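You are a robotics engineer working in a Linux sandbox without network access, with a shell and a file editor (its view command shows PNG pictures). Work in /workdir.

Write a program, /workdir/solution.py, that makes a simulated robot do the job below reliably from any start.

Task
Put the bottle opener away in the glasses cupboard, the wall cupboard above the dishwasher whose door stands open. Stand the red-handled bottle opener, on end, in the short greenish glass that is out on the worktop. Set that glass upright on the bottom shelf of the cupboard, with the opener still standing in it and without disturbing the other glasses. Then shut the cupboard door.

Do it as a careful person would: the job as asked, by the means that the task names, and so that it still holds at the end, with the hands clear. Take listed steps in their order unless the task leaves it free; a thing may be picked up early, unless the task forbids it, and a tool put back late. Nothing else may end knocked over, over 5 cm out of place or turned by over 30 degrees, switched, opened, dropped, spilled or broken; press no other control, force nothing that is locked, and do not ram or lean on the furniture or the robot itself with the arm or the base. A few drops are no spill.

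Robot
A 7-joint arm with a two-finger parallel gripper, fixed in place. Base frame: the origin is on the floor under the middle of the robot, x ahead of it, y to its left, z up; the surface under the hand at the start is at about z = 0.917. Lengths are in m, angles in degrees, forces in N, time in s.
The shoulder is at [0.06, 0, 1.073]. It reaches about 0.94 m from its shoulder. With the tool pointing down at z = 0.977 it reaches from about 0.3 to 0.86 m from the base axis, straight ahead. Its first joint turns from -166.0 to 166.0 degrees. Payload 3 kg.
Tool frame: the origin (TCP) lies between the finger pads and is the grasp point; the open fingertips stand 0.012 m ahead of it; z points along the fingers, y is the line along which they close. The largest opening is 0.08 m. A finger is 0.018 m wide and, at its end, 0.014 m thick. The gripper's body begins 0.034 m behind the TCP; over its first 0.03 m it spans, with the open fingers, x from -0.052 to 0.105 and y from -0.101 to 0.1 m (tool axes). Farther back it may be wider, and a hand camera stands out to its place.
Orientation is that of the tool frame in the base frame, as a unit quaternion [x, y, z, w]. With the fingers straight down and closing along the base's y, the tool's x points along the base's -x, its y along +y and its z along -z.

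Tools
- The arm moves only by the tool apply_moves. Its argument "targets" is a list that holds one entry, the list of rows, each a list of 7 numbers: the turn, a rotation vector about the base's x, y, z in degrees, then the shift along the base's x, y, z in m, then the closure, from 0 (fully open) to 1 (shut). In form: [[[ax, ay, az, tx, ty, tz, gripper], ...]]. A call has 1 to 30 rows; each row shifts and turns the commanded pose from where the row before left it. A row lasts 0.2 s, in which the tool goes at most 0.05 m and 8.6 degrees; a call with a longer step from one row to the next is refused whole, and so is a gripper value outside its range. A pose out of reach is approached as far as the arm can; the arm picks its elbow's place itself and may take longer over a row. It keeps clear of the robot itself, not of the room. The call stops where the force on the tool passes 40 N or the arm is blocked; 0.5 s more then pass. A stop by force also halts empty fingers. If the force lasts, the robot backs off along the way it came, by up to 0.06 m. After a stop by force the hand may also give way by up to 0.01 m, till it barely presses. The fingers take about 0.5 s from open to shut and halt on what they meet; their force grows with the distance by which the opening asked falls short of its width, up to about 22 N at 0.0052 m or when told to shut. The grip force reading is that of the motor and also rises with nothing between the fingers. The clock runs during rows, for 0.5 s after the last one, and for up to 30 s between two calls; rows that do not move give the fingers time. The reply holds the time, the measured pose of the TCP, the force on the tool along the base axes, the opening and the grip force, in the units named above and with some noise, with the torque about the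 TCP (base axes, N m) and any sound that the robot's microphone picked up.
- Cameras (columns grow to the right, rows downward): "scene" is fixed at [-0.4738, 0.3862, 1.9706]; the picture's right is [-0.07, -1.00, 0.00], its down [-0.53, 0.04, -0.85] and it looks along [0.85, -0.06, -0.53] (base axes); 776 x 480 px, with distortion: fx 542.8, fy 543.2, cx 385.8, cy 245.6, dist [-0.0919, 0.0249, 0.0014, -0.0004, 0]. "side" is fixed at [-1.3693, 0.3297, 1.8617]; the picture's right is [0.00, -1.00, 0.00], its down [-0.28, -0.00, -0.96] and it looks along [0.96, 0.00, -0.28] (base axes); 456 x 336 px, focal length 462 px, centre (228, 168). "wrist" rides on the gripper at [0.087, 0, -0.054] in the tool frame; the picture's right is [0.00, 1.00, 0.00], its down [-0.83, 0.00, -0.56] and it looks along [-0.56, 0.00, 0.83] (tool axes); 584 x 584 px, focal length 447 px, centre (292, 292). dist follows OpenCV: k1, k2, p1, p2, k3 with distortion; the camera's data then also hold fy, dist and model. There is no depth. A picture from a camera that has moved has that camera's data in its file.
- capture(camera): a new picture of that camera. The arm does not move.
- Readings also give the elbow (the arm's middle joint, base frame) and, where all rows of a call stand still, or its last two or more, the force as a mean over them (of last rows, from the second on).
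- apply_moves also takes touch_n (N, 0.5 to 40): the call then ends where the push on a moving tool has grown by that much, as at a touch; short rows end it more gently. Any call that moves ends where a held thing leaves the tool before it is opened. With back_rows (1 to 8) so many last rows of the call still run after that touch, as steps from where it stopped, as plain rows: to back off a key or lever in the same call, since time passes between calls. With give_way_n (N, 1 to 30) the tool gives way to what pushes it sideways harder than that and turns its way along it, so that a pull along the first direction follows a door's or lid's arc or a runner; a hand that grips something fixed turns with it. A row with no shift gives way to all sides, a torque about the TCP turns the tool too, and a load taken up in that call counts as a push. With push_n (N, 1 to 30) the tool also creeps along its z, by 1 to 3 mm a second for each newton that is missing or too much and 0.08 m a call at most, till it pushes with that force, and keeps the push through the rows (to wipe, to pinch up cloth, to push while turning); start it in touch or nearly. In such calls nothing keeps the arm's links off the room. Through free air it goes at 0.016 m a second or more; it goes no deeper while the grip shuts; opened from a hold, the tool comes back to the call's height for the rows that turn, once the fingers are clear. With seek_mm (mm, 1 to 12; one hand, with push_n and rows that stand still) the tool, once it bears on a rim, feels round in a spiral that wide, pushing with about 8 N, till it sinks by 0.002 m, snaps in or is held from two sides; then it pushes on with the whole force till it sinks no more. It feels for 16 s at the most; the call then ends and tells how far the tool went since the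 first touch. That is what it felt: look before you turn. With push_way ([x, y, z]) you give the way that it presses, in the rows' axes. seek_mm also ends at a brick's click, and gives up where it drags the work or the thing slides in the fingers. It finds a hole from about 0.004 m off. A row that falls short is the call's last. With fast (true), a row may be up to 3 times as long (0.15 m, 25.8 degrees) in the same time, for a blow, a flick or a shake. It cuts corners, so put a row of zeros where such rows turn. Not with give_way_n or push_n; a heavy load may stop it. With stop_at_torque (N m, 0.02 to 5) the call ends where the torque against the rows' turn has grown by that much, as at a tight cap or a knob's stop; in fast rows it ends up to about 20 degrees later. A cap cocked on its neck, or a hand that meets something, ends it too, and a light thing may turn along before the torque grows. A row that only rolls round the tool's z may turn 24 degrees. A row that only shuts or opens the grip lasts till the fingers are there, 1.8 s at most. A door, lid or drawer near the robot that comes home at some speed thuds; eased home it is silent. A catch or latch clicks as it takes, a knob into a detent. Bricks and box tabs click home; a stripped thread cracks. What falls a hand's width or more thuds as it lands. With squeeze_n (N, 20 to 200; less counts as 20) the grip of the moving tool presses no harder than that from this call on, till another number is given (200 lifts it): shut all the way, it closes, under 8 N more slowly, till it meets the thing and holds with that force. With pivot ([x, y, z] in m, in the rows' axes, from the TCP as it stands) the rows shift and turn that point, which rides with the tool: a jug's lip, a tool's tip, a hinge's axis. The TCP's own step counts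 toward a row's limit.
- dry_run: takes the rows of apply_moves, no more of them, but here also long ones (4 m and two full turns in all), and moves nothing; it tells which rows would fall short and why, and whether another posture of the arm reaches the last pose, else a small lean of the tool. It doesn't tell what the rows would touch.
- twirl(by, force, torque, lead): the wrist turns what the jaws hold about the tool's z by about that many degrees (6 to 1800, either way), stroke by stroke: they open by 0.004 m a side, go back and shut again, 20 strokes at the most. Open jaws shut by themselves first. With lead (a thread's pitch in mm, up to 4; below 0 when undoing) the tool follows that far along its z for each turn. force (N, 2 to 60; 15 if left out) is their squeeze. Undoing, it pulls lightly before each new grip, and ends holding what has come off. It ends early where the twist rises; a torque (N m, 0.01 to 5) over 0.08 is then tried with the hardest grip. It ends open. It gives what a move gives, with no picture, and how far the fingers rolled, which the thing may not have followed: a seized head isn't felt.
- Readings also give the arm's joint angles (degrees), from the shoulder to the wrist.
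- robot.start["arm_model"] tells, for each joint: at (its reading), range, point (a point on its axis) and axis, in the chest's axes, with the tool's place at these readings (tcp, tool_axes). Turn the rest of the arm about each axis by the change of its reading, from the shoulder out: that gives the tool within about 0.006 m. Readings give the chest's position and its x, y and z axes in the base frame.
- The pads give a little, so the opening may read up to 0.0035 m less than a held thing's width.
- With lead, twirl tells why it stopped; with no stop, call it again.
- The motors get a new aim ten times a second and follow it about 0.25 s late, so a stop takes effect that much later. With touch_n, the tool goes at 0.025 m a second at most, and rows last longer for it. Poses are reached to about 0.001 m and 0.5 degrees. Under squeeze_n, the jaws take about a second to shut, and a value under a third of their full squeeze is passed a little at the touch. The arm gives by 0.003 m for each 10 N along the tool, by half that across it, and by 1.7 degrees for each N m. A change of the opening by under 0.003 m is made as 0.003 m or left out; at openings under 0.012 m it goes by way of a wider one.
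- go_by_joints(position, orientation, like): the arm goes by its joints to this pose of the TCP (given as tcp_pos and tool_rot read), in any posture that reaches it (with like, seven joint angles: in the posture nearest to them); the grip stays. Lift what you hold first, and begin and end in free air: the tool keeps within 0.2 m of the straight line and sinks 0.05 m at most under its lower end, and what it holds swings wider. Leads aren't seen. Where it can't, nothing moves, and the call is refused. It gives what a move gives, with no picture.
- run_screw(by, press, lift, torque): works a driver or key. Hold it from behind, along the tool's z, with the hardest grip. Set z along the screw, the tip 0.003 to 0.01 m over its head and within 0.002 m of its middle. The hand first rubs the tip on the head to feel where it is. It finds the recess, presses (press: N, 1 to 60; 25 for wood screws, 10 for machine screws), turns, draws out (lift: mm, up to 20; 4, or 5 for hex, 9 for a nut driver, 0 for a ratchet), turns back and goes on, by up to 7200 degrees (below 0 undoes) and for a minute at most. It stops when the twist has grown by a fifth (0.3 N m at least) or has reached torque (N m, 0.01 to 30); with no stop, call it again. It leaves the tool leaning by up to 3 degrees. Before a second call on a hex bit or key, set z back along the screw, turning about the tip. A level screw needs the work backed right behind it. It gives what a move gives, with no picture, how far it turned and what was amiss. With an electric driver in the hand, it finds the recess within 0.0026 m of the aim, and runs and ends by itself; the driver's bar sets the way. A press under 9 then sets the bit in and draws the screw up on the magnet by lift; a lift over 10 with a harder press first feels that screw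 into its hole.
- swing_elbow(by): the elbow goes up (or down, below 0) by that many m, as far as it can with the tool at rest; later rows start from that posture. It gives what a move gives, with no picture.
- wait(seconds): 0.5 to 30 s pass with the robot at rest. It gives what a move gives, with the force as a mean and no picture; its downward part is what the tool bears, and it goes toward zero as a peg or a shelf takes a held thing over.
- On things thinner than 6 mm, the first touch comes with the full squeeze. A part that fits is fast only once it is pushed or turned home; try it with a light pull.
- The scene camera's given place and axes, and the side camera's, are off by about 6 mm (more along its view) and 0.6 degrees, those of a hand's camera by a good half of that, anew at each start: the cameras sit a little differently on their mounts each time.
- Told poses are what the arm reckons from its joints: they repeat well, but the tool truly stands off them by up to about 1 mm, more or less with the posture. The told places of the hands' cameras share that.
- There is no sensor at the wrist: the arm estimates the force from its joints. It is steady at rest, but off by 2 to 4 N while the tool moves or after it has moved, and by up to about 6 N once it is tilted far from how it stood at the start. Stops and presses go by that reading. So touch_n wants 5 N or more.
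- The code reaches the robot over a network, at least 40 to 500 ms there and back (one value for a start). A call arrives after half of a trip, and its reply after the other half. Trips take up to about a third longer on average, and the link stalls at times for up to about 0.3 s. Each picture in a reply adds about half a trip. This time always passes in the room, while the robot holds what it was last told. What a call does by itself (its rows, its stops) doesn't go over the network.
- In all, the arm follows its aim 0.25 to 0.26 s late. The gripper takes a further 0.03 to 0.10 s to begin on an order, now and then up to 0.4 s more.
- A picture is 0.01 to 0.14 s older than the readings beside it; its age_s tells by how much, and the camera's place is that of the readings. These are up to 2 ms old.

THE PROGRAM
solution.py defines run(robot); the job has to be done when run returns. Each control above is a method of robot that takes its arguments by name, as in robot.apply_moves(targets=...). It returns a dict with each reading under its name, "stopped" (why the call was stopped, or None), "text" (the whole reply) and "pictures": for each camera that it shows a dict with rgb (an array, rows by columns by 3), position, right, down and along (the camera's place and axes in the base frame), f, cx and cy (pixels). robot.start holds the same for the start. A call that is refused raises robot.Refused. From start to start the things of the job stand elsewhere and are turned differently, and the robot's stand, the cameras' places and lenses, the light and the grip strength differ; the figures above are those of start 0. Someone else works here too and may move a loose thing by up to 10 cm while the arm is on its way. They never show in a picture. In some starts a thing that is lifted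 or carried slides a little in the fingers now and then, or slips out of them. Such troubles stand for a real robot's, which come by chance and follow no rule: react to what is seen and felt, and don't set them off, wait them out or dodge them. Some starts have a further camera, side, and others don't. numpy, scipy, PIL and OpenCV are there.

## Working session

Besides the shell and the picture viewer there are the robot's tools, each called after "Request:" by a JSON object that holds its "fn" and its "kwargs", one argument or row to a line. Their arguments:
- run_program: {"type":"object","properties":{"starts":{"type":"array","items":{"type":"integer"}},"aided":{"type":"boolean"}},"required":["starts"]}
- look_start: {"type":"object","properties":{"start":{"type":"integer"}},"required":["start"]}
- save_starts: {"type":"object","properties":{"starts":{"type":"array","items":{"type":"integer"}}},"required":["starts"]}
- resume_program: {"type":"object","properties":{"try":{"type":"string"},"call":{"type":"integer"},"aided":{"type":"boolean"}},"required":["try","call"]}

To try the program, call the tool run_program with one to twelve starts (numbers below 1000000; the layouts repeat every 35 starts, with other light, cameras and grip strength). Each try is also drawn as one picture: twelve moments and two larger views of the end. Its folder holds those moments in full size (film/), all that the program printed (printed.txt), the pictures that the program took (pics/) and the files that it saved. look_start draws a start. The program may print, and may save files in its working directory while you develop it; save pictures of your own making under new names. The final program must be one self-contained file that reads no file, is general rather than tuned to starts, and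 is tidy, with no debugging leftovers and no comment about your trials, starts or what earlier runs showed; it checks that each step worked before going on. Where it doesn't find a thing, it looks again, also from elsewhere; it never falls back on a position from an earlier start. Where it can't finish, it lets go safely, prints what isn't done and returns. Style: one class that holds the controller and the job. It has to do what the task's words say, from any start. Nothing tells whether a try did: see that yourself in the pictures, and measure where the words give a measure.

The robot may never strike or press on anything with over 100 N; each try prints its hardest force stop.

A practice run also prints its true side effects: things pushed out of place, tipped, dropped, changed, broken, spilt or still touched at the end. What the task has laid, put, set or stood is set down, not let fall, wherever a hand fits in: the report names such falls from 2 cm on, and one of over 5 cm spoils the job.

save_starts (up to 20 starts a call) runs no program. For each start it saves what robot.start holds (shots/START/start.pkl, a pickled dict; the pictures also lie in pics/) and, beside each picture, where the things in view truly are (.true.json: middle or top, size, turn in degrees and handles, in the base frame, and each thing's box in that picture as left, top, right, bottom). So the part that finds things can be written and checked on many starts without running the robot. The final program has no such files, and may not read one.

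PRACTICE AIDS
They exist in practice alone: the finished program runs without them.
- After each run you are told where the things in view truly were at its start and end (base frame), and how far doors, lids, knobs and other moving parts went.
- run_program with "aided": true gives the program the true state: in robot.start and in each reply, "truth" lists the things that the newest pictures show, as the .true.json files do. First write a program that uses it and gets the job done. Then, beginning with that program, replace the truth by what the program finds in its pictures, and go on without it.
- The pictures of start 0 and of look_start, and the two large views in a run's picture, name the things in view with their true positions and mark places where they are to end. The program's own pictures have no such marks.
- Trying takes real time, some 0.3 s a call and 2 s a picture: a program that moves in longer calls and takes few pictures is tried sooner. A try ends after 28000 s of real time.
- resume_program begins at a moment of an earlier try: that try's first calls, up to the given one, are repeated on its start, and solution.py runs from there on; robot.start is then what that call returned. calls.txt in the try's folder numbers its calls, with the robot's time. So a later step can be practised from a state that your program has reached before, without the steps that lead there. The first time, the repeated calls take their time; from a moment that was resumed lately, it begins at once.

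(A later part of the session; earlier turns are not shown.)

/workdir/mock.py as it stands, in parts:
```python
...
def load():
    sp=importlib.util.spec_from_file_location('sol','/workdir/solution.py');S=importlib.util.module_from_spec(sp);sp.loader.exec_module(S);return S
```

```bash
cd /workdir && cat src/50_job.py
```

```text
    # ---- The opener

    def plan_pick(self):
        """Legs and costs for taking the opener near its butt, or anyhow, so as to move it first."""
        along, flip, slant, roll = grid((0, 0.025, 0.05), (0, 180), (20, 12, 4, -3, -18), (0, -7, 7))
        awkward = (along > 0) | (flip > 0) | (slant < -3)
        middle, way = self.opener
        grasps = aim(middle + along[:, None] * way, azimuth_of(-way) + flip, 90 + slant, roll)
        lowest = np.abs(grasps[:, 2, :3]) @ (0.009, 0.028, FINGERTIP)  # corner of the fingertips
        grasps[:, 2, 3] = WORKTOP + lowest + 0.0015
        return ([(shifted(grasps, 0.065 * UP), self.room(), finger_balls(0.08)),
                 (grasps, self.room("opener"), [])],
                (20 - slant) / 4 + np.abs(roll) / 2 + 30 * awkward)

    def pick_opener(self):
        _, grasp = self.home_in(self.plan_pick, self.find_opener, "the opener")
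        self.set_fingers(0.5)
        self.glide(shifted(grasp, 0.05 * UP))
        self.creep(shifted(grasp, 0.009 * UP))
        for closure in (0.66, 0.68):
            if not self.glide(grasp, 0.002, touch=6):
                break
            self.glide(shifted(self.tool, 0.0015 * UP))
            self.set_fingers(closure)
        if not 0.008 < self.set_fingers(0.68, 0.74, 0.8, 1, 1, 1) < 0.03:
            raise Setback("the fingers missed the opener")
        middle, way = self.opener
        to_tool = np.linalg.inv(self.tool)
        self.grip = apply(to_tool, middle) * (1, 0, 1), unit(to_tool[:3, :3] @ way * (1, 0, 1))
        self.opener = None
        self.glide(shifted(grasp, 0.085 * UP), 0.008)

    def lay_opener(self):
        """Lay the opener down on a free part of the worktop."""
        middle, way = self.grip
        x, y, azimuth = grid(*SPARE_PLACES, range(0, 360, 30))
        downs = aim(place(x, y, OPENER_AXIS), azimuth, 90 - np.degrees(np.arctan(way[2] / way[0])))
        downs = shifted(downs, -downs[:, :3, :3] @ middle)
        number = self.go([(shifted(downs, 0.06 * UP), self.room(), self.hand), (downs, self.room(), [])],
                         self.crowding(x, y, "opener"), "a free part of the worktop")
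        self.glide(shifted(downs[number], 0.03 * UP))
        self.set_down(downs[number], 0.02)
        self.opener = apply(self.tool, middle), self.tool[:3, :3] @ way
        self.set_fingers(0.7, 0.6, 0.5, 0.36)
        self.glide(shifted(self.tool, 0.03 * UP))
        self.release()
        self.draw_back(0, 0.04)

    def stand_opener(self, side):
        """Lower the opener head first into the glass, leaning away from the hand, and let go.

        The hand comes from about the side from which it will take the glass.
        """
        azimuth, lean = grid(range(-100, 101, 10), (13, 20))
        back = -heading(azimuth)

        def plan():
            middle, way = self.grip
            tips = self.glass + GLASS_FLOOR * UP + back * lean[:, None] * 0.0005
            pitch = np.degrees(np.arctan2(way[2], -way[0])) + lean
            downs = aim(tips, azimuth, pitch)
            downs = shifted(downs, -downs[:, :3, :3] @ (middle + OPENER_TIP * way))
            overs = shifted(downs, (GLASS_HEIGHT + 0.015) * UP)
            views = aim(overs[:, :3, 3] + 0.115 * back, azimuth, np.maximum(pitch, 33))
            return ([(views, self.room(), self.hand),
                     (overs, self.room("glass"), self.hand), (downs, self.room(), finger_balls(0.08)),
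                     (shifted(downs, 0.07 * back + 0.04 * UP), self.room(), [])],
                    np.abs(wrap(azimuth - side)) / 25 + (lean - 13) / 3)

        def look():
            self.check_grip()
            self.find_glass()

        _, over, down, away = self.home_in(plan, look, "the glass")
        self.glide(over)
        self.glide(shifted(down, 0.07 * UP))
        if not self.set_down(down, 0.01):
            self.glide(over)
            raise Setback("the opener did not come to rest in the glass")
        self.release()
        self.glide(away, 0.01)

    # ---- The glass

    def shelf_spots(self, room):
        """Places and turns of the hand for setting the glass on the shelf, and a cost for each.

        They lie in the first gap from the side away from the door, as far in as the arm reaches.
        """
        def space(x, y):
            return distances(place(x, y, SHELF + 0.07), room).min(1) - GLASS_RADIUS

        along = np.arange(SHELF_RIGHT + 0.118, -0.2, 0.01)
        gap = along[np.minimum(space(DEPTH, along), 0.015).argmax()]
        x, aside, azimuth, pitch = grid(DEPTH - np.array([0, 0.01, 0.024, 0.037, 0.047, 0.055]),
                                        np.arange(-2, 7) / 100, range(-10, 31, 10), (10, 14, 20, 26))
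        cost = (DEPTH - x) / 0.002 + np.abs(aside) / 0.005 + np.maximum((pitch - 14) / 6, 14 - pitch)
        cost[space(np.maximum(x, LEAST_DEPTH), gap + aside) < 0.015] = np.inf
        return place(x, gap + aside, SHELF), azimuth, pitch, cost

    def plan_carry(self):
        """The posture before the glass, and the tool's poses from its grasp to its rest on the shelf."""
        room, fingers = self.room("inside", "glass", "opener"), finger_balls(0.066)
        feet, azimuth, pitch, cost = self.shelf_spots(room)
        spots = side_grasp(feet, azimuth, pitch)
        overs = shifted(spots, LIFT * UP)
        postures, which = self.postures_for(overs, count=9000)
        downs, reached = self.solve(postures, spots[which])
        cost = np.where(reached, cost[which], np.inf)
        cost += self.strain(downs, self.clearance(downs, room, finger_balls(0.08)))
        cost += self.strain(postures, self.clearance(postures, room, []))

        ahead = heading(azimuth)
        fronts = shifted(overs, -ahead * (feet[:, :1] + 0.12) / ahead[:, :1])
        lows = aim(place(-0.125, self.rng.uniform(-0.55, -0.35, len(feet)), 1.06), azimuth, pitch)
        lifts = aim(self.glass + (GRIP_HEIGHT + 0.035) * UP, azimuth, pitch)
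        poses = [pose for a, b, count in ((overs, fronts, 4), (fronts, lows, 5), (lows, lifts, 4))
                 for pose in np.linspace(a, b, count + 1)[1:]] + [shifted(lifts, -0.035 * UP)]
        stations = [(pose, lambda q: self.clearance(q, room, fingers)) for pose in poses]
        paths, which, cost = self.trace(postures, which, cost, stations, "tilt", 40)

        grasps = link_frames(self.base, paths[:, -1])[:, -1]
        azimuths = azimuth_of(grasps[:, :3, 2])
        hovers, reached = self.carry_on(paths[:, -1], shifted(grasps, 0.03 * UP - 0.09 * heading(azimuths)))
        cost += self.strain(hovers, self.clearance(hovers, room, finger_balls(0.08))) + 20 * ~plain(hovers)
        cost += (self.travel(hovers, paths[:, -1]) / 30) ** 2 + np.where(reached, 0, np.inf)
        if self.lean is not None:
            cost += (np.maximum(np.abs(wrap(azimuths - self.lean)) - 60, 0) / 15) ** 2
        best = cost.argmin()
        if not np.isfinite(cost[best]):
            raise Setback("the arm cannot reach the glass")
        poses = link_frames(self.base, paths[best, ::-1])[:, -1]
        return hovers[best], np.array([*poses, spots[which[best]]])

    def shelve_glass(self):
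        """Take the glass from the side, carry it upright to the shelf and set it down."""
        for _ in range(4):
            hover, poses = self.plan_carry()
            planned = self.glass
            self.reach(hover[None])
            self.find_glass()
            if self.lean is None:
                raise Setback("the opener is not in the glass")
            if (np.linalg.norm(self.glass - planned) < 0.02 and self.travel(self.posture, hover) < 20
                    and self.has_room(self.steps_through(poses, 0.04)).all()):
                break
        else:
            raise Setback("the glass does not stay in its place")
        self.take_glass(poses[0])
        foot = apply(np.linalg.inv(self.tool), self.glass)
        self.carry = np.array([self.tool, shifted(self.tool, 0.035 * UP), *poses[2:]])
        self.sweep(self.carry[1:2], 0.007)
        for part, pace in zip(np.split(self.carry[2:-1], (4, 9)), (0.025, 0.025, 0.015)):
            self.check_glass(foot)
            self.sweep(part, pace)
        if not self.set_down(self.carry[-1], 0.024):
            raise Setback("the glass did not come to rest on the shelf")
        self.leave_glass()

    def take_glass(self, like):
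        """Shut the fingers round the glass, with the hand turned like a pose."""
        azimuth, pitch = azimuth_of(like[:3, 2]), np.degrees(np.arcsin(-like[2, 2]))
        for short in (0.06, 0, 0, 0):
            self.glide(shifted(side_grasp(self.glass, azimuth, pitch), -short * heading(azimuth)), 0.008)
            if not self.see_glass(self.picture(), self.glass, 0.02):
                raise Setback("the glass is not before the fingers")
            if alike(self.tool, side_grasp(self.glass, azimuth, pitch), 0.0035, 3):
                break
        if not 0.06 < self.set_fingers(0.08, 0.16, 0.24, 0.32, 0.5, 1, 1) < 0.075:
            raise Setback("the fingers missed the glass")

    def leave_glass(self):
        """Let go of the glass where it stands, and take the hand away."""
        x, y, z = apply(self.tool, (0, 0, GRIP_SHORT))
        self.glass = place(x, y, SHELF if x > 0 and z > SHELF else WORKTOP)
        self.release()
        self.draw_back(0.06, 0.004)
        self.draw_back(0.08, 0.02)

    def check_glass(self, foot):
        """Make sure that the glass has not slid far in the fingers and still holds the opener."""
        picture, foot = self.picture(), apply(self.tool, foot)
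        feet = [foot - sag * UP for sag in np.arange(-0.02, 0.025, 0.002)]
        score, rim = max((find_rims(picture, f + GLASS_HEIGHT * UP, 0.008, GLASS_RADIUS - 0.001, 0.8)[0]
                          for f in feet), key=lambda found: found[0])
        seen = rim - GLASS_HEIGHT * UP
        if score < 0.15 or foot[2] - seen[2] > LIFT - 0.005:
            raise Setback("the glass has slid in the fingers")
        if find_standing_opener(picture, seen)[0] < 0.55:
            raise Setback("the opener is no longer in the glass")

    def return_glass(self):
        """Take the glass back the way it came and set it down on the worktop."""
        nearest = np.linalg.norm((self.carry - self.tool)[:-1, :3, 3], axis=1).argmin()
        self.sweep(self.carry[max(nearest, 1):0:-1], 0.025)
        self.set_down(self.carry[0], 0.024)
        self.leave_glass()

    def move_glass(self):
        """Stand the empty glass on a free part of the worktop."""
        x, y, azimuth, pitch = grid(*SPARE_PLACES, range(-90, 91, 15), (20, 40))
        downs, fingers = side_grasp(place(x, y, WORKTOP), azimuth, pitch), finger_balls(0.08)

        def plan():
            grasps, room = side_grasp(self.glass, azimuth, pitch), self.room("glass")
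            return ([(shifted(grasps, 0.03 * UP - 0.09 * heading(azimuth)), self.room(), fingers),
                     (grasps, room, fingers), (shifted(downs, 0.035 * UP), room, fingers),
                     (downs, room, fingers)], self.crowding(x, y, "glass"))

        _, grasp, over, down = self.home_in(plan, self.find_glass, "the glass")
        self.take_glass(grasp)
        self.carry = np.array([down, over])
        self.glide(shifted(self.tool, 0.035 * UP), 0.007)
        self.return_glass()

    def make_room(self):
        """Move the glass if the job can't be done where it stands; returns the side to take it from."""
        try:
            self.choose(*self.plan_pick(), "the opener")
            poses = self.plan_carry()[1]
        except Setback:
            self.move_glass()
            poses = self.plan_carry()[1]
        return azimuth_of(poses[0, :3, 2])

    def check_shelf(self):
        """Make sure that the glass stands on the shelf with the opener in it."""
        picture = self.picture()
        for dips in ((30, 22), (38, 30), None):
            if self.see_glass(picture, self.glass, 0.05) and self.lean is not None:
                return
            if dips:
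                picture = self.look_at(self.glass + GLASS_HEIGHT * UP, 0.26, dips, range(-20, 31, 10))
        raise Setback("the glass is not to be seen on the shelf with the opener in it")

    def push_glass_in(self):
        """Slide the glass farther in with the fingertips, which reach farther than the grip."""
        depth, height, pitch = grid(DEPTH - np.array([0, 0.008, 0.015]), (0.024, 0.03, 0.036),
                                    (8, 14, 20, 26))
        ends = aim(place(depth - 0.045, self.glass[1], SHELF + height), 0, pitch)
        starts = shifted(ends, place(self.glass[0] - depth - 0.02, 0, 0))
        room = self.room("inside", "glass")
        self.set_fingers(1)
        number = self.go([(shifted(starts, (-0.05, 0, 0.02)), self.room(), self.hand),
                          (starts, room, self.hand), (ends, room, self.hand)],
                         (DEPTH - depth) / 0.003 + height / 0.004, "the glass on the shelf")
        self.glide(starts[number])
        self.glide(ends[number], 0.003, touch=10)
        self.glass = place(depth[number], *self.glass[1:])
        self.draw_back(0.11, 0.03)

    # ---- The door

    def push_door(self):
        """Push the door to with the shut fingertips near its handle, easing it home."""
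        self.set_fingers(1)
        radius, height = grid((0.36, 0.42, 0.47), (1.368, 1.39))
        rest = self.room("door")

        def station(angle, off=0.016):
            door = boxes(DOOR_PARTS, door_pose(angle))
            points = apply(door_pose(angle), place(DOOR_FACE - off, -radius, height))
            return shifted(np.eye(4), points), lambda q: np.minimum(
                self.clearance(q, rest, self.hand) + 0.003, self.clearance(q, door, []))

        postures, which = self.postures_for(station(self.door, 0.056)[0], "place")
        cost = self.strain(postures, self.clearance(postures, self.room(), self.hand))
        cost += (0.47 - radius[which]) / 0.02 + self.travel(postures, self.posture) / 60
        cost += 20 * ~plain(postures)
        angles = np.linspace(max(self.door, 1), 0, int(max(self.door, 1) / 5) + 2)
        paths, _, cost = self.trace(postures, which, cost, [station(a) for a in angles], "place", 22)
        path = paths[cost.argmin()]
        self.reach(path[:1])
        poses, self.fan = link_frames(self.base, path[1:])[:, -1], []
        wide = max((angles > 10).sum(), 1)
        try:
            self.sweep(poses[:wide], 0.008)
            self.sweep(poses[wide:], 0.004, touch=12)
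            for force in (12, 22, 30):
                if not self.clicked:
                    self.glide(shifted(poses[-1], (0.026, 0, 0)), 0.003, touch=force)
        finally:
            x, y = self.tool[:2, 3]
            self.note_door(max(np.degrees(np.arctan2(DOOR_FACE - 0.02 - x, -y)), 0), 2)
            self.glide(shifted(self.tool, -0.06 * heading(-self.door)))

    def shut_door(self):
        for _ in range(3):
            if not self.clicked:
                self.push_door()
            self.find_door()
            if self.door < (5 if self.clicked else 2):
                return
            self.clicked = False
        raise Setback("the door does not stay shut")

    # ---- The whole job

    def go_on(self):
        """Do what is left to do."""
        if self.door is None:
            self.calibrate_camera()
            self.find_kitchen_roughly()
        if self.tumblers is None:
            self.survey()
        if self.doubt > 2:
            self.find_door()
        if self.glass is None or self.glass[2] < SHELF:
            self.find_glass()
            if self.lean is None:
                self.undone = [STAND, SHELVE, SHUT]
                self.find_opener()
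                side = self.make_room()
                self.pick_opener()
                if self.grip[1][0] > 0 or abs(self.grip[0][0]) > 0.015:  # not held as it has to be
                    self.lay_opener()
                    self.pick_opener()
                self.stand_opener(side)
                self.find_glass()
            if self.lean is None:
                raise Setback("the opener does not stand in the glass")
            self.undone = [SHELVE, SHUT]
            self.shelve_glass()
        if SHELVE in self.undone:
            self.check_shelf()
            if self.glass[0] < LEAST_DEPTH:
                self.push_glass_in()
                self.check_shelf()
            self.undone = [SHUT]
        self.shut_door()
        self.undone = []

    def let_go(self):
        """Back away from what the arm has met, put down whatever is held and open the hand."""
        if self.retreat is not None:
            with suppress(Setback):
                self.follow([self.retreat])
            self.retreat = None
            if self.door is not None:
                self.guess_door()
        if self.grip and self.state["width"] > 0.008:
            self.lay_opener()
        elif self.carry is not None and self.state["width"] > 0.05:
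            self.return_glass()
        elif self.carry is not None:
            self.leave_glass()
        elif self.closure:
            self.release()

    def work(self):
        for _ in range(12):
            try:
                self.let_go()
                self.go_on()
                print("Done: the glass stands in the shut cupboard with the opener in it.")
                return
            except Setback as trouble:
                print(f"Setback: {trouble}.")
        with suppress(Setback):
            self.let_go()
        print("Not done:", "; ".join(self.undone) + ".")


def run(robot):
    Job(robot).work()
```

Request:
{"fn": "run_program", "kwargs": {
  "starts": [210,211,212,213,214,215,216,217,218,219,220,221]
}}

```text
start 210: the program ran to its end; ended at 174 s after 78 calls; force stops 0; side effects: none; picture: runs/026_start210/film.png
truly, at the start (base frame, m): bottle opener middle [0.463, 0.274, 0.922], turned 153.0 degrees; green glass middle [0.503, 0.437, 0.95], turned 8.0 degrees; glasses cupboard bottom shelf top [0.696, 0.462, 1.364], turned -90.0 degrees; glasses cupboard door middle [0.278, 0.611, 1.705], turned to 62.0 degrees (shut 0.0, open 105.0); back left burner cap middle [0.655, 0.005, 0.94], turned -90.0 degrees; back left pan support middle [0.655, 0.005, 0.938], turned -90.0 degrees; front left pan support middle [0.415, -0.02, 0.938], turned -90.0 degrees; front right burner cap middle [0.47, -0.31, 0.94], turned -90.0 degrees; back right burner cap middle [0.665, -0.3, 0.94], turned -90.0 degrees; front right pan support middle [0.47, -0.31, 0.938], turned -90.0 degrees; back right pan support middle [0.665, -0.3, 0.938], turned -90.0 degrees
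truly, at the end (base frame, m): bottle opener middle [0.642, 0.305, 1.435], turned -164.0 degrees; green glass middle [0.63, 0.301, 1.404], turned 13.0 degrees; glasses cupboard bottom shelf top [0.696, 0.462, 1.364], turned -90.0 degrees; glasses cupboard door middle [0.539, 0.462, 1.705], turned to -0.0 degrees (shut 0.0, open 105.0); tall glass middle [0.62, 0.327, 1.67], turned -88.0 degrees; tall glass middle [0.621, 0.42, 1.67], turned -81.0 degrees; tall glass middle [0.622, 0.242, 1.67], turned -99.0 degrees; tall glass middle [0.622, 0.515, 1.67], turned -89.0 degrees
truly, parts that move: glasses cupboard door turns from 0 (shut) to 105 (open) degrees: 62 at the start, -0 to 62 on the way, -0 at the end; oven function knob turns from 0 (shut) to 180 (open) degrees: 0 at the start, 0 to 0 on the way, 0 at the end
Done: the glass stands in the shut cupboard with the opener in it.

start 211: the program ran to its end; ended at 178 s after 76 calls; force stops 0; side effects: none; picture: runs/026_start211/film.png
truly, at the start (base frame, m): bottle opener middle [0.667, -0.366, 0.922], turned -45.0 degrees; green glass middle [0.62, -0.091, 0.95], turned -151.0 degrees; glasses cupboard door middle [0.735, 0.2, 1.705], turned to 62.0 degrees (shut 0.0, open 105.0); water glass middle [0.89, -0.136, 1.412], turned -120.0 degrees; water glass middle [0.955, -0.064, 1.412], turned -127.0 degrees; water glass middle [0.899, -0.303, 1.412], turned -135.0 degrees; tall glass middle [0.776, -0.242, 1.67], turned -133.0 degrees; tall glass middle [0.717, -0.303, 1.67], turned -144.0 degrees
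truly, at the end (base frame, m): bottle opener middle [0.764, -0.277, 1.435], turned 128.0 degrees; green glass middle [0.756, -0.267, 1.404], turned -132.0 degrees; glasses cupboard door middle [0.813, -0.09, 1.705], turned to -0.0 degrees (shut 0.0, open 105.0); tall glass middle [0.776, -0.242, 1.67], turned -133.0 degrees; tall glass middle [0.842, -0.177, 1.67], turned -126.0 degrees; tall glass middle [0.717, -0.303, 1.67], turned -144.0 degrees; water glass middle [0.899, -0.303, 1.412], turned -135.0 degrees
truly, parts that move: glasses cupboard door turns from 0 (shut) to 105 (open) degrees: 62 at the start, -0 to 62 on the way, -0 at the end; oven function knob turns from 0 (shut) to 180 (open) degrees: 0 at the start, 0 to 0 on the way, 0 at the end; gas hob front left knob turns from 0 (shut) to 160 (open) degrees: 0 at the start, 0 to 0 on the way, 0 at the end
Done: the glass stands in the shut cupboard with the opener in it.

start 212: the program ran to its end; ended at 317 s after 149 calls; force stops 0; side effects: none; picture: runs/026_start212/film.png
truly, at the start (base frame, m): bottle opener middle [0.309, 0.117, 0.922], turned -32.0 degrees; green glass middle [0.556, 0.469, 0.95], turned 64.0 degrees; glasses cupboard door middle [0.278, 0.511, 1.705], turned to 62.0 degrees (shut 0.0, open 105.0); water glass middle [0.625, 0.335, 1.412], turned -75.0 degrees; tall glass middle [0.622, 0.142, 1.67], turned -99.0 degrees; front left burner cap middle [0.415, -0.12, 0.94], turned -90.0 degrees; water glass middle [0.75, 0.322, 1.412], turned -90.0 degrees; front left pan support middle [0.415, -0.12, 0.938], turned -90.0 degrees; water glass middle [0.62, 0.431, 1.412], turned -82.0 degrees; tall glass middle [0.62, 0.227, 1.67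], turned -88.0 degrees; back left burner cap middle [0.655, -0.095, 0.94], turned -90.0 degrees
truly, at the end (base frame, m): glasses cupboard door middle [0.539, 0.362, 1.705], turned to -0.0 degrees (shut 0.0, open 105.0)
truly, parts that move: glasses cupboard door turns from 0 (shut) to 105 (open) degrees: 62 at the start, -0 to 62 on the way, -0 at the end; gas hob front left knob turns from 0 (shut) to 160 (open) degrees: 0 at the start, 0 to 0 on the way, 0 at the end; oven function knob turns from 0 (shut) to 180 (open) degrees: 0 at the start, 0 to 0 on the way, 0 at the end; oven temperature knob turns from 0 (shut) to 260 (open) degrees: 0 at the start, 0 to 0 on the way, 0 at the end
Setback: what was held has slipped out.
Setback: what was held has slipped out.
Done: the glass stands in the shut cupboard with the opener in it.

start 213: the program ran to its end; ended at 280 s after 134 calls; force stops 0; side effects: none; picture: runs/026_start213/film.png
truly, at the start (base frame, m): bottle opener middle [0.734, 0.015, 0.922], turned 42.0 degrees; green glass middle [0.754, 0.367, 0.95], turned -67.0 degrees; glasses cupboard bottom shelf top [0.946, 0.212, 1.364], turned -90.0 degrees; glasses cupboard door middle [0.528, 0.361, 1.705], turned to 62.0 degrees (shut 0.0, open 105.0); water glass middle [0.875, 0.319, 1.412], turned -75.0 degrees; water glass middle [0.87, 0.415, 1.412], turned -82.0 degrees
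truly, at the end (base frame, m): bottle opener middle [0.89, 0.064, 1.433], turned -139.0 degrees; green glass middle [0.878, 0.053, 1.404], turned -85.0 degrees; glasses cupboard bottom shelf top [0.946, 0.212, 1.364], turned -90.0 degrees; glasses cupboard door middle [0.789, 0.212, 1.705], turned to -0.0 degrees (shut 0.0, open 105.0); water glass middle [0.875, 0.319, 1.412], turned -75.0 degrees; tall glass middle [0.87, 0.077, 1.67], turned -88.0 degrees; tall glass middle [0.871, 0.17, 1.67], turned -81.0 degrees; tall glass middle [0.872, -0.008, 1.67], turned -99.0 degrees; tall glass middle [0.872, 0.265, 1.67], turned -89.0 degrees; water glass middle [0.87, 0.415, 1.412], turned -82.0 degrees; water glass middle [1.0, 0.206, 1.412], turned -90.0 degrees
truly, parts that move: glasses cupboard door turns from 0 (shut) to 105 (open) degrees: 62 at the start, -0 to 62 on the way, -0 at the end
Setback: what was held has slipped out.
Setback: the fingers missed the opener.
Setback: what was held has slipped out.
Done: the glass stands in the shut cupboard with the opener in it.

start 214: the program ran to its end; ended at 195 s after 94 calls; force stops 0; side effects: none; picture: runs/026_start214/film.png
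truly, at the start (base frame, m): bottle opener middle [0.817, 0.093, 0.922], turned 149.0 degrees; green glass middle [0.732, -0.063, 0.95], turned -151.0 degrees; glasses cupboard bottom shelf top [0.96, -0.094, 1.364], turned -135.0 degrees; glasses cupboard door middle [0.77, 0.306, 1.705], turned to 62.0 degrees (shut 0.0, open 105.0); water glass middle [0.869, -0.086, 1.412], turned -120.0 degrees; water glass middle [0.934, -0.013, 1.412], turned -127.0 degrees; water glass middle [0.878, -0.253, 1.412], turned -135.0 degrees; water glass middle [0.949, -0.182, 1.412], turned -135.0 degrees
truly, at the end (base frame, m): bottle opener middle [0.796, -0.161, 1.435], turned 130.0 degrees; green glass middle [0.788, -0.152, 1.404], turned -128.0 degrees; glasses cupboard door middle [0.849, 0.016, 1.705], turned to -0.0 degrees (shut 0.0, open 105.0); tall glass middle [0.752, -0.197, 1.67], turned -144.0 degrees
truly, parts that move: glasses cupboard door turns from 0 (shut) to 105 (open) degrees: 62 at the start, -0 to 62 on the way, -0 at the end; left grease filter turns from 0 (shut) to 70 (open) degrees: 0.2 at the start, 0.2 to 0.2 on the way, 0.2 at the end; oven function knob turns from 0 (shut) to 180 (open) degrees: 0 at the start, 0 to 0 on the way, 0 at the end
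Setback: the glass has slid in the fingers.
Done: the glass stands in the shut cupboard with the opener in it.

start 215: the program ran to its end; ended at 208 s after 96 calls; force stops 0; side effects: none; picture: runs/026_start215/film.png
truly, at the start (base frame, m): bottle opener middle [0.33, -0.093, 0.922], turned -70.0 degrees; green glass middle [0.474, 0.047, 0.95], turned 66.0 degrees; glasses cupboard door middle [0.558, 0.164, 1.705], turned to 62.0 degrees (shut 0.0, open 105.0); kitchen roll middle [0.916, -0.017, 1.043], turned -135.0 degrees; tall glass middle [0.599, -0.277, 1.67], turned -133.0 degrees
truly, at the end (base frame, m): bottle opener middle [0.579, -0.311, 1.435], turned 73.0 degrees; green glass middle [0.582, -0.299, 1.404], turned 71.0 degrees; glasses cupboard door middle [0.637, -0.125, 1.705], turned to -0.0 degrees (shut 0.0, open 105.0); tall glass middle [0.599, -0.277, 1.67], turned -133.0 degrees; tall glass middle [0.54, -0.339, 1.67], turned -144.0 degrees
truly, parts that move: glasses cupboard door turns from 0 (shut) to 105 (open) degrees: 62 at the start, -0 to 62 on the way, -0 at the end; left grease filter turns from 0 (shut) to 70 (open) degrees: 0.2 at the start, 0.2 to 0.2 on the way, 0.2 at the end; dishwasher start button slides from 0 (shut) to 3 (open) mm: -0 at the start, -0 to -0 on the way, -0 at the end; dishwasher programme button slides from 0 (shut) to 3 (open) mm: -0 at the start, -0 to -0 on the way, -0 at the end; gas hob front left knob turns from 0 (shut) to 160 (open) degrees: 0 at the start, 0 to 0 on the way, 0 at the end; gas hob back left knob turns from 0 (shut) to 160 (open) degrees: 0 at the start, 0 to 0 on the way, 0 at the end; dishwasher power button slides from 0 (shut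) to 3 (open) mm: -0 at the start, -0 to -0 on the way, -0 at the end; oven function knob turns from 0 (shut) to 180 (open) degrees: 0 at the start, 0 to 0 on the way, 0 at the end
Done: the glass stands in the shut cupboard with the opener in it.

start 216: the program ran to its end; ended at 241 s after 105 calls; force stops 0; side effects: none; picture: runs/026_start216/film.png
truly, at the start (base frame, m): bottle opener middle [0.22, -0.612, 0.922], turned -81.0 degrees; green glass middle [0.5, -0.628, 0.95], turned -70.0 degrees; glasses cupboard door middle [0.611, -0.278, 1.705], turned to 62.0 degrees (shut 0.0, open 105.0)
truly, at the end (base frame, m): glasses cupboard door middle [0.462, -0.539, 1.705], turned to -0.0 degrees (shut 0.0, open 105.0)
truly, parts that move: glasses cupboard door turns from 0 (shut) to 105 (open) degrees: 62 at the start, -0 to 62 on the way, -0 at the end; oven function knob turns from 0 (shut) to 180 (open) degrees: 0 at the start, 0 to 0 on the way, 0 at the end
Setback: what was held has slipped out.
Done: the glass stands in the shut cupboard with the opener in it.

start 217: the program ran to its end; ended at 284 s after 127 calls; force stops 0; side effects: none; picture: runs/026_start217/film.png
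truly, at the start (base frame, m): bottle opener middle [0.722, -0.014, 0.922], turned 22.0 degrees; green glass middle [0.685, 0.29, 0.95], turned -115.0 degrees; glasses cupboard bottom shelf top [1.046, 0.212, 1.364], turned -90.0 degrees; glasses cupboard door middle [0.628, 0.361, 1.705], turned to 62.0 degrees (shut 0.0, open 105.0)
truly, at the end (base frame, m): bottle opener middle [0.964, 0.045, 1.435], turned -90.0 degrees; green glass middle [0.965, 0.032, 1.404], turned -115.0 degrees; glasses cupboard bottom shelf top [1.046, 0.212, 1.364], turned -90.0 degrees; glasses cupboard door middle [0.889, 0.212, 1.705], turned to -0.0 degrees (shut 0.0, open 105.0); water glass middle [0.975, 0.313, 1.412], turned -75.0 degrees; tall glass middle [0.97, 0.077, 1.67], turned -88.0 degrees; tall glass middle [0.971, 0.17, 1.67], turned -81.0 degrees; tall glass middle [0.972, -0.008, 1.67], turned -99.0 degrees; tall glass middle [0.972, 0.265, 1.67], turned -89.0 degrees; water glass middle [0.97, 0.41, 1.412], turned -82.0 degrees; water glass middle [1.1, 0.201, 1.412], turned -90.0 degrees
truly, parts that move: glasses cupboard door turns from 0 (shut) to 105 (open) degrees: 62 at the start, -0 to 62 on the way, -0 at the end
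Setback: the arm finds no way through.
Setback: the arm finds no way through.
Setback: the arm finds no way through.
Done: the glass stands in the shut cupboard with the opener in it.

start 218: the program ran to its end; ended at 174 s after 84 calls; force stops 0; side effects: none; picture: runs/026_start218/film.png
truly, at the start (base frame, m): bottle opener middle [0.639, -0.327, 0.922], turned 88.0 degrees; green glass middle [0.703, -0.195, 0.95], turned -14.0 degrees; glasses cupboard bottom shelf top [0.818, -0.236, 1.364], turned -135.0 degrees; glasses cupboard door middle [0.629, 0.164, 1.705], turned to 62.0 degrees (shut 0.0, open 105.0); water glass middle [0.798, -0.157, 1.412], turned -120.0 degrees; water glass middle [0.863, -0.085, 1.412], turned -127.0 degrees; water glass middle [0.878, -0.254, 1.412], turned -135.0 degrees; tall glass middle [0.67, -0.277, 1.67], turned -133.0 degrees; water glass middle [0.948, -0.183, 1.412], turned -135.0 degrees; tall glass middle [0.736, -0.212, 1.67], turned -126.0 degrees; tall glass middle [0.611, -0.339, 1.67], turned -144.0 degrees; tall glass middle [0.804, -0.146, 1.67], turned -134.0 degrees
truly, at the end (base frame, m): bottle opener middle [0.66, -0.306, 1.435], turned 127.0 degrees; green glass middle [0.652, -0.297, 1.404], turned -62.0 degrees; glasses cupboard door middle [0.707, -0.125, 1.705], turned to -0.0 degrees (shut 0.0, open 105.0); water glass middle [0.798, -0.157, 1.412], turned -120.0 degrees; water glass middle [0.863, -0.085, 1.412], turned -127.0 degrees; tall glass middle [0.804, -0.146, 1.67], turned -134.0 degrees
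truly, parts that move: glasses cupboard door turns from 0 (shut) to 105 (open) degrees: 62 at the start, -0 to 62 on the way, -0 at the end; left grease filter turns from 0 (shut) to 70 (open) degrees: 0.2 at the start, 0.2 to 0.2 on the way, 0.2 at the end
Done: the glass stands in the shut cupboard with the opener in it.

start 219: the program ran to its end; ended at 250 s after 114 calls; force stops 0; side effects: none; picture: runs/026_start219/film.png
truly, at the start (base frame, m): bottle opener middle [0.552, -0.071, 0.922], turned 164.0 degrees; green glass middle [0.584, 0.206, 0.95], turned 139.0 degrees; glasses cupboard bottom shelf top [0.846, 0.212, 1.364], turned -90.0 degrees; glasses cupboard door middle [0.428, 0.361, 1.705], turned to 62.0 degrees (shut 0.0, open 105.0); water glass middle [0.775, 0.192, 1.412], turned -75.0 degrees; water glass middle [0.77, 0.289, 1.412], turned -82.0 degrees; water glass middle [0.9, 0.18, 1.412], turned -90.0 degrees; water glass middle [0.9, 0.28, 1.412], turned -90.0 degrees; tall glass middle [0.77, 0.077, 1.67], turned -88.0 degrees; tall glass middle [0.771, 0.17, 1.67], turned -81.0 degrees; tall glass middle [0.772, -0.008, 1.67], turned -99.0 degrees; tall glass middle [0.772, 0.265, 1.67], turned -89.0 degrees
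truly, at the end (base frame, m): bottle opener middle [0.799, 0.049, 1.435], turned 166.0 degrees; green glass middle [0.786, 0.051, 1.404], turned 143.0 degrees; glasses cupboard bottom shelf top [0.846, 0.212, 1.364], turned -90.0 degrees; glasses cupboard door middle [0.689, 0.212, 1.705], turned to -0.0 degrees (shut 0.0, open 105.0); water glass middle [0.775, 0.192, 1.412], turned -75.0 degrees; water glass middle [0.77, 0.289, 1.412], turned -82.0 degrees; tall glass middle [0.77, 0.077, 1.67], turned -88.0 degrees; tall glass middle [0.771, 0.17, 1.67], turned -81.0 degrees; tall glass middle [0.772, -0.008, 1.67], turned -99.0 degrees; tall glass middle [0.772, 0.265, 1.67], turned -89.0 degrees; water glass middle [0.9, 0.18, 1.412], turned -90.0 degrees
truly, parts that move: glasses cupboard door turns from 0 (shut) to 105 (open) degrees: 62 at the start, -0 to 62 on the way, -0 at the end; oven function knob turns from 0 (shut) to 180 (open) degrees: 0 at the start, 0 to 0 on the way, 0 at the end
Setback: what was held has slipped out.
Setback: what was held has slipped out.
Done: the glass stands in the shut cupboard with the opener in it.

start 220: the program ran to its end; ended at 208 s after 83 calls; force stops 0; side effects: none; picture: runs/026_start220/film.png
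truly, at the start (base frame, m): bottle opener middle [0.643, -0.48, 0.922], turned 20.0 degrees; green glass middle [0.692, -0.296, 0.95], turned -22.0 degrees; glasses cupboard bottom shelf top [0.818, -0.377, 1.364], turned -135.0 degrees; glasses cupboard door middle [0.629, 0.023, 1.705], turned to 62.0 degrees (shut 0.0, open 105.0); water glass middle [0.805, -0.291, 1.412], turned -120.0 degrees; water glass middle [0.869, -0.22, 1.412], turned -127.0 degrees; water glass middle [0.813, -0.46, 1.412], turned -135.0 degrees; water glass middle [0.884, -0.389, 1.412], turned -135.0 degrees; tall glass middle [0.67, -0.419, 1.67], turned -133.0 degrees; tall glass middle [0.736, -0.354, 1.67], turned -126.0 degrees
truly, at the end (base frame, m): bottle opener middle [0.667, -0.448, 1.435], turned 141.0 degrees; green glass middle [0.657, -0.441, 1.404], turned -12.0 degrees; glasses cupboard door middle [0.707, -0.267, 1.705], turned to -0.0 degrees (shut 0.0, open 105.0); water glass middle [0.805, -0.291, 1.412], turned -120.0 degrees; water glass middle [0.869, -0.22, 1.412], turned -127.0 degrees; tall glass middle [0.67, -0.419, 1.67], turned -133.0 degrees; tall glass middle [0.736, -0.354, 1.67], turned -126.0 degrees; tall glass middle [0.804, -0.288, 1.67], turned -134.0 degrees
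truly, parts that move: glasses cupboard door turns from 0 (shut) to 105 (open) degrees: 62 at the start, -0 to 62 on the way, -0 at the end
Done: the glass stands in the shut cupboard with the opener in it.

start 221: the program ran to its end; ended at 222 s after 93 calls; force stops 0; side effects: none; picture: runs/026_start221/film.png
truly, at the start (base frame, m): bottle opener middle [0.603, -0.408, 0.922], turned 158.0 degrees; green glass middle [0.516, -0.223, 0.95], turned 8.0 degrees; glasses cupboard bottom shelf top [0.818, -0.377, 1.364], turned -135.0 degrees; glasses cupboard door middle [0.629, 0.023, 1.705], turned to 62.0 degrees (shut 0.0, open 105.0); water glass middle [0.74, -0.356, 1.412], turned -120.0 degrees; water glass middle [0.804, -0.285, 1.412], turned -127.0 degrees; water glass middle [0.819, -0.454, 1.412], turned -135.0 degrees; water glass middle [0.89, -0.383, 1.412], turned -135.0 degrees; tall glass middle [0.67, -0.419, 1.67], turned -133.0 degrees; tall glass middle [0.736, -0.354, 1.67], turned -126.0 degrees
truly, at the end (base frame, m): bottle opener middle [0.659, -0.441, 1.435], turned 158.0 degrees; green glass middle [0.647, -0.437, 1.404], turned 56.0 degrees; glasses cupboard door middle [0.707, -0.267, 1.705], turned to -0.0 degrees (shut 0.0, open 105.0); water glass middle [0.74, -0.356, 1.412], turned -120.0 degrees; water glass middle [0.804, -0.285, 1.412], turned -127.0 degrees; tall glass middle [0.67, -0.419, 1.67], turned -133.0 degrees; tall glass middle [0.736, -0.354, 1.67], turned -126.0 degrees; tall glass middle [0.804, -0.288, 1.67], turned -134.0 degrees
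truly, parts that move: glasses cupboard door turns from 0 (shut) to 105 (open) degrees: 62 at the start, -0 to 62 on the way, -0 at the end
Setback: there is no room for the arm.
Done: the glass stands in the shut cupboard with the opener in it.
```

View /workdir/runs/026_start212/film.png

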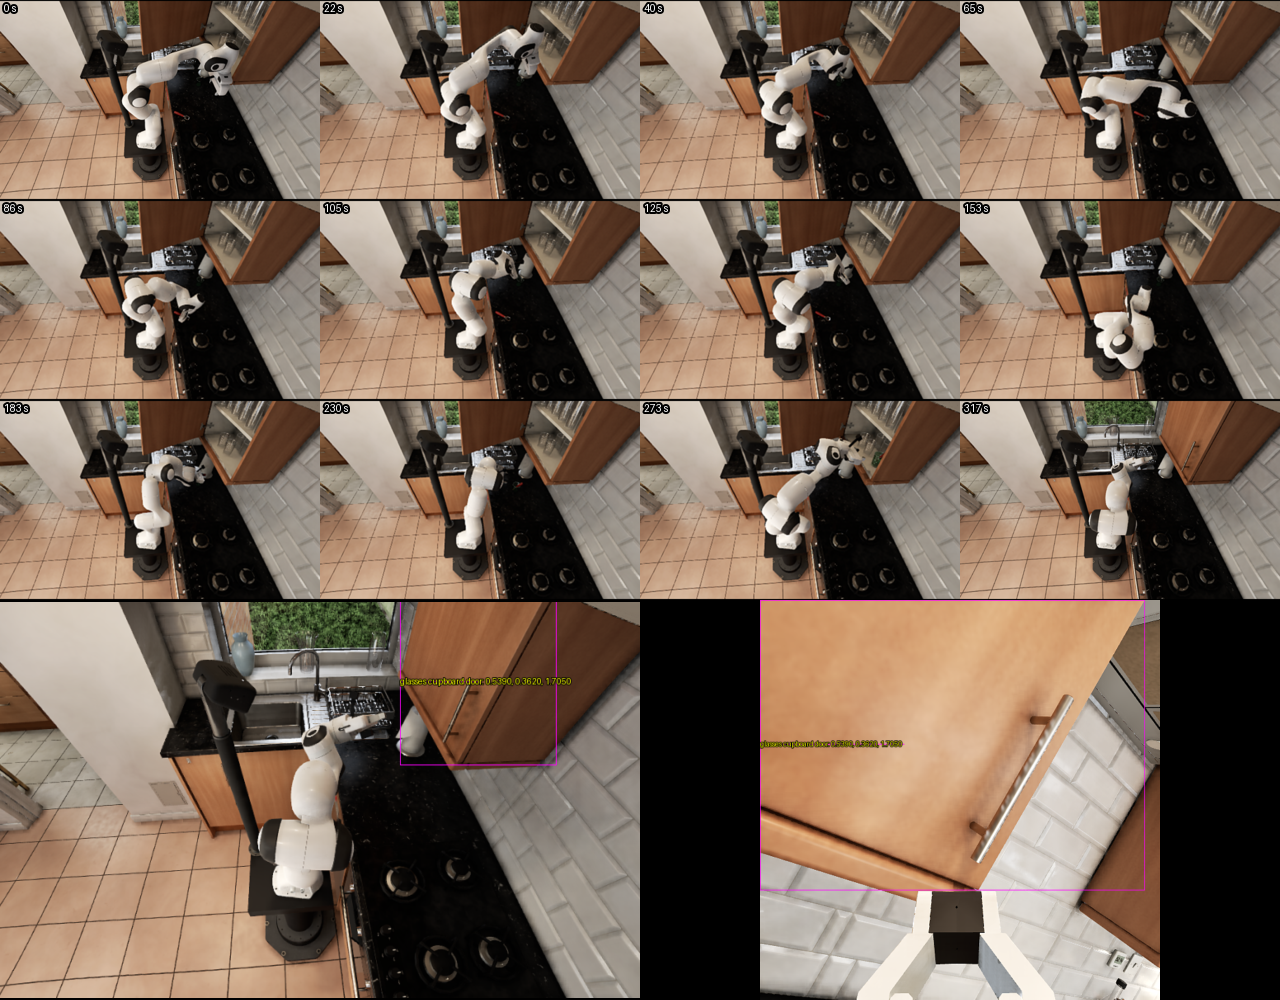

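View /workdir/runs/026_start216/film.png

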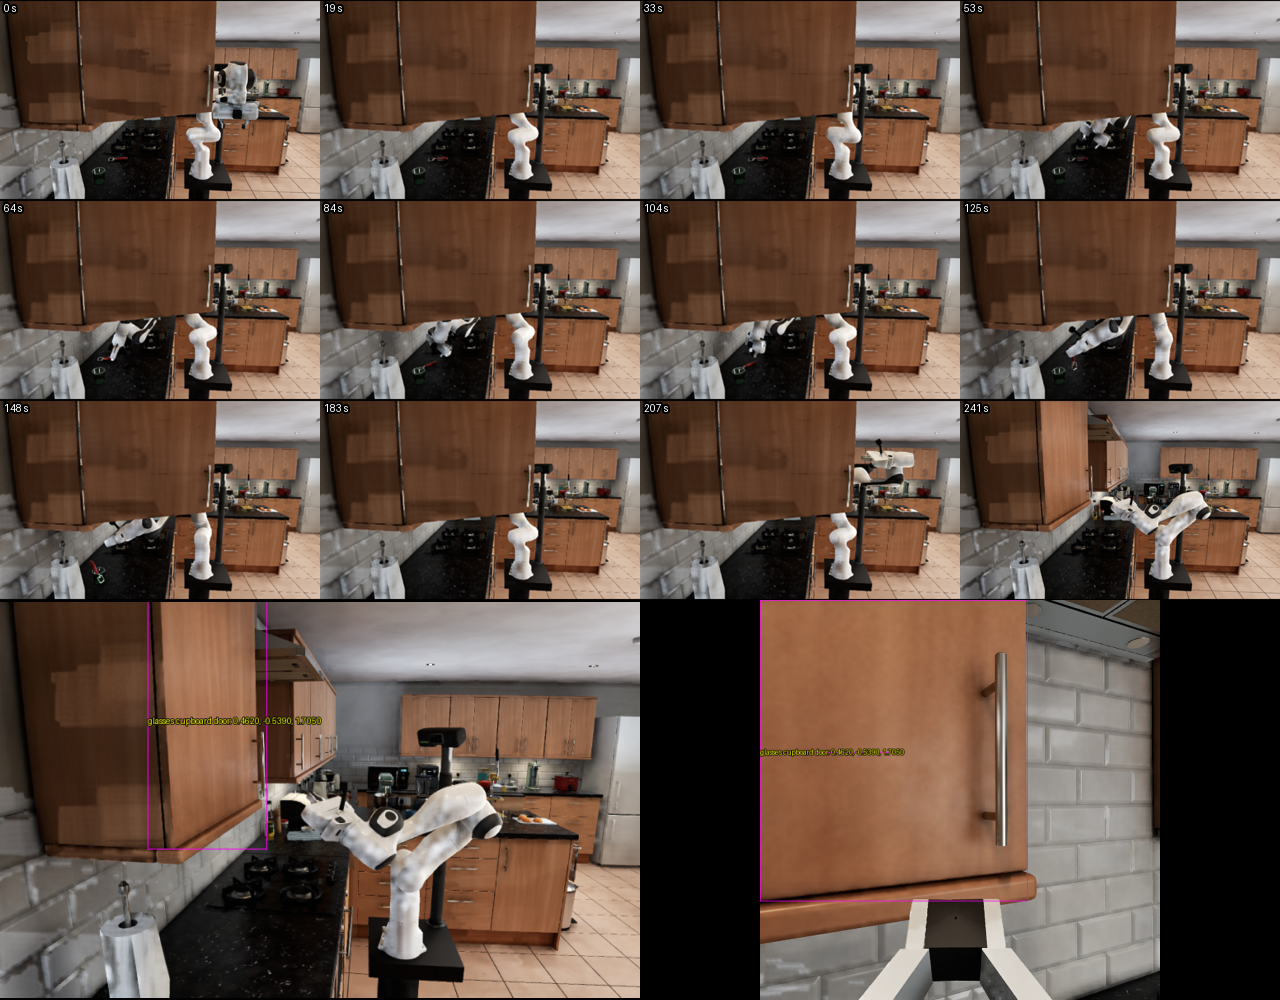

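```bash
cd /workdir && ls runs/026_start212 runs/026_start212/film && ls runs/026_start212/pics | tail -20 && ls runs/026_start216/pics | tail -14
```

```text
runs/026_start212:
calls.txt
film
film.png
pics
printed.txt
solution.py

runs/026_start212/film:
00_0s.png
01_22s.png
02_40s.png
03_65s.png
04_86s.png
05_105s.png
06_125s.png
07_153s.png
08_183s.png
09_230s.png
10_273s.png
11_317s.png
134_wrist.json
134_wrist.png
140_wrist.json
140_wrist.png
148_wrist.json
148_wrist.png
150_wrist.json
150_wrist.png
152_wrist.json
152_wrist.png
156_wrist.json
156_wrist.png
158_wrist.json
158_wrist.png
161_wrist.json
161_wrist.png
168_wrist.json
168_wrist.png
183_wrist.json
183_wrist.png
097_wrist.json
097_wrist.png
099_wrist.json
099_wrist.png
102_wrist.json
102_wrist.png
105_wrist.json
105_wrist.png
107_wrist.json
107_wrist.png
114_wrist.json
114_wrist.png
132_wrist.json
132_wrist.png
```

```bash
cd /workdir && cat > shelf_sheet.py <<'EOF'
import sys, glob, json, os
import numpy as np, cv2
out=[]
for run in sys.argv[2:]:
    pics=sorted(glob.glob(run+'/pics/*_wrist.png'))
    # last picture taken from above shelf height, looking down
    pick=None
    for p in pics:
        d=json.load(open(p[:-4]+'.json'))
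        d=d.get('camera',d)
        if d['position'][2]>1.42 and d['along'][2]<-0.3: pick=p
    im=cv2.imread(pick or pics[-2])
    im=cv2.resize(im,(400,400),interpolation=cv2.INTER_AREA)
    cv2.putText(im,os.path.basename(run)+' '+os.path.basename(pick or '?')[:3],(5,20),0,0.6,(0,255,255),2)
    out.append(im)
while len(out)%4: out.append(np.zeros_like(out[0]))
cv2.imwrite(sys.argv[1],np.vstack([np.hstack(out[i:i+4]) for i in range(0,len(out),4)]))
EOF
cat runs/026_start212/pics/161_wrist.json; python shelf_sheet.py sheet026.png runs/026_start*
```

```text
{"position": [0.3788, 0.2045, 1.5403], "right": [-0.2263, -0.974, -0.0044], "down": [-0.7213, 0.1707, -0.6714], "along": [0.6547, -0.1487, -0.7412], "f": 447.1, "cx": 292.0, "cy": 292.0, "age_s": 0.022}
```

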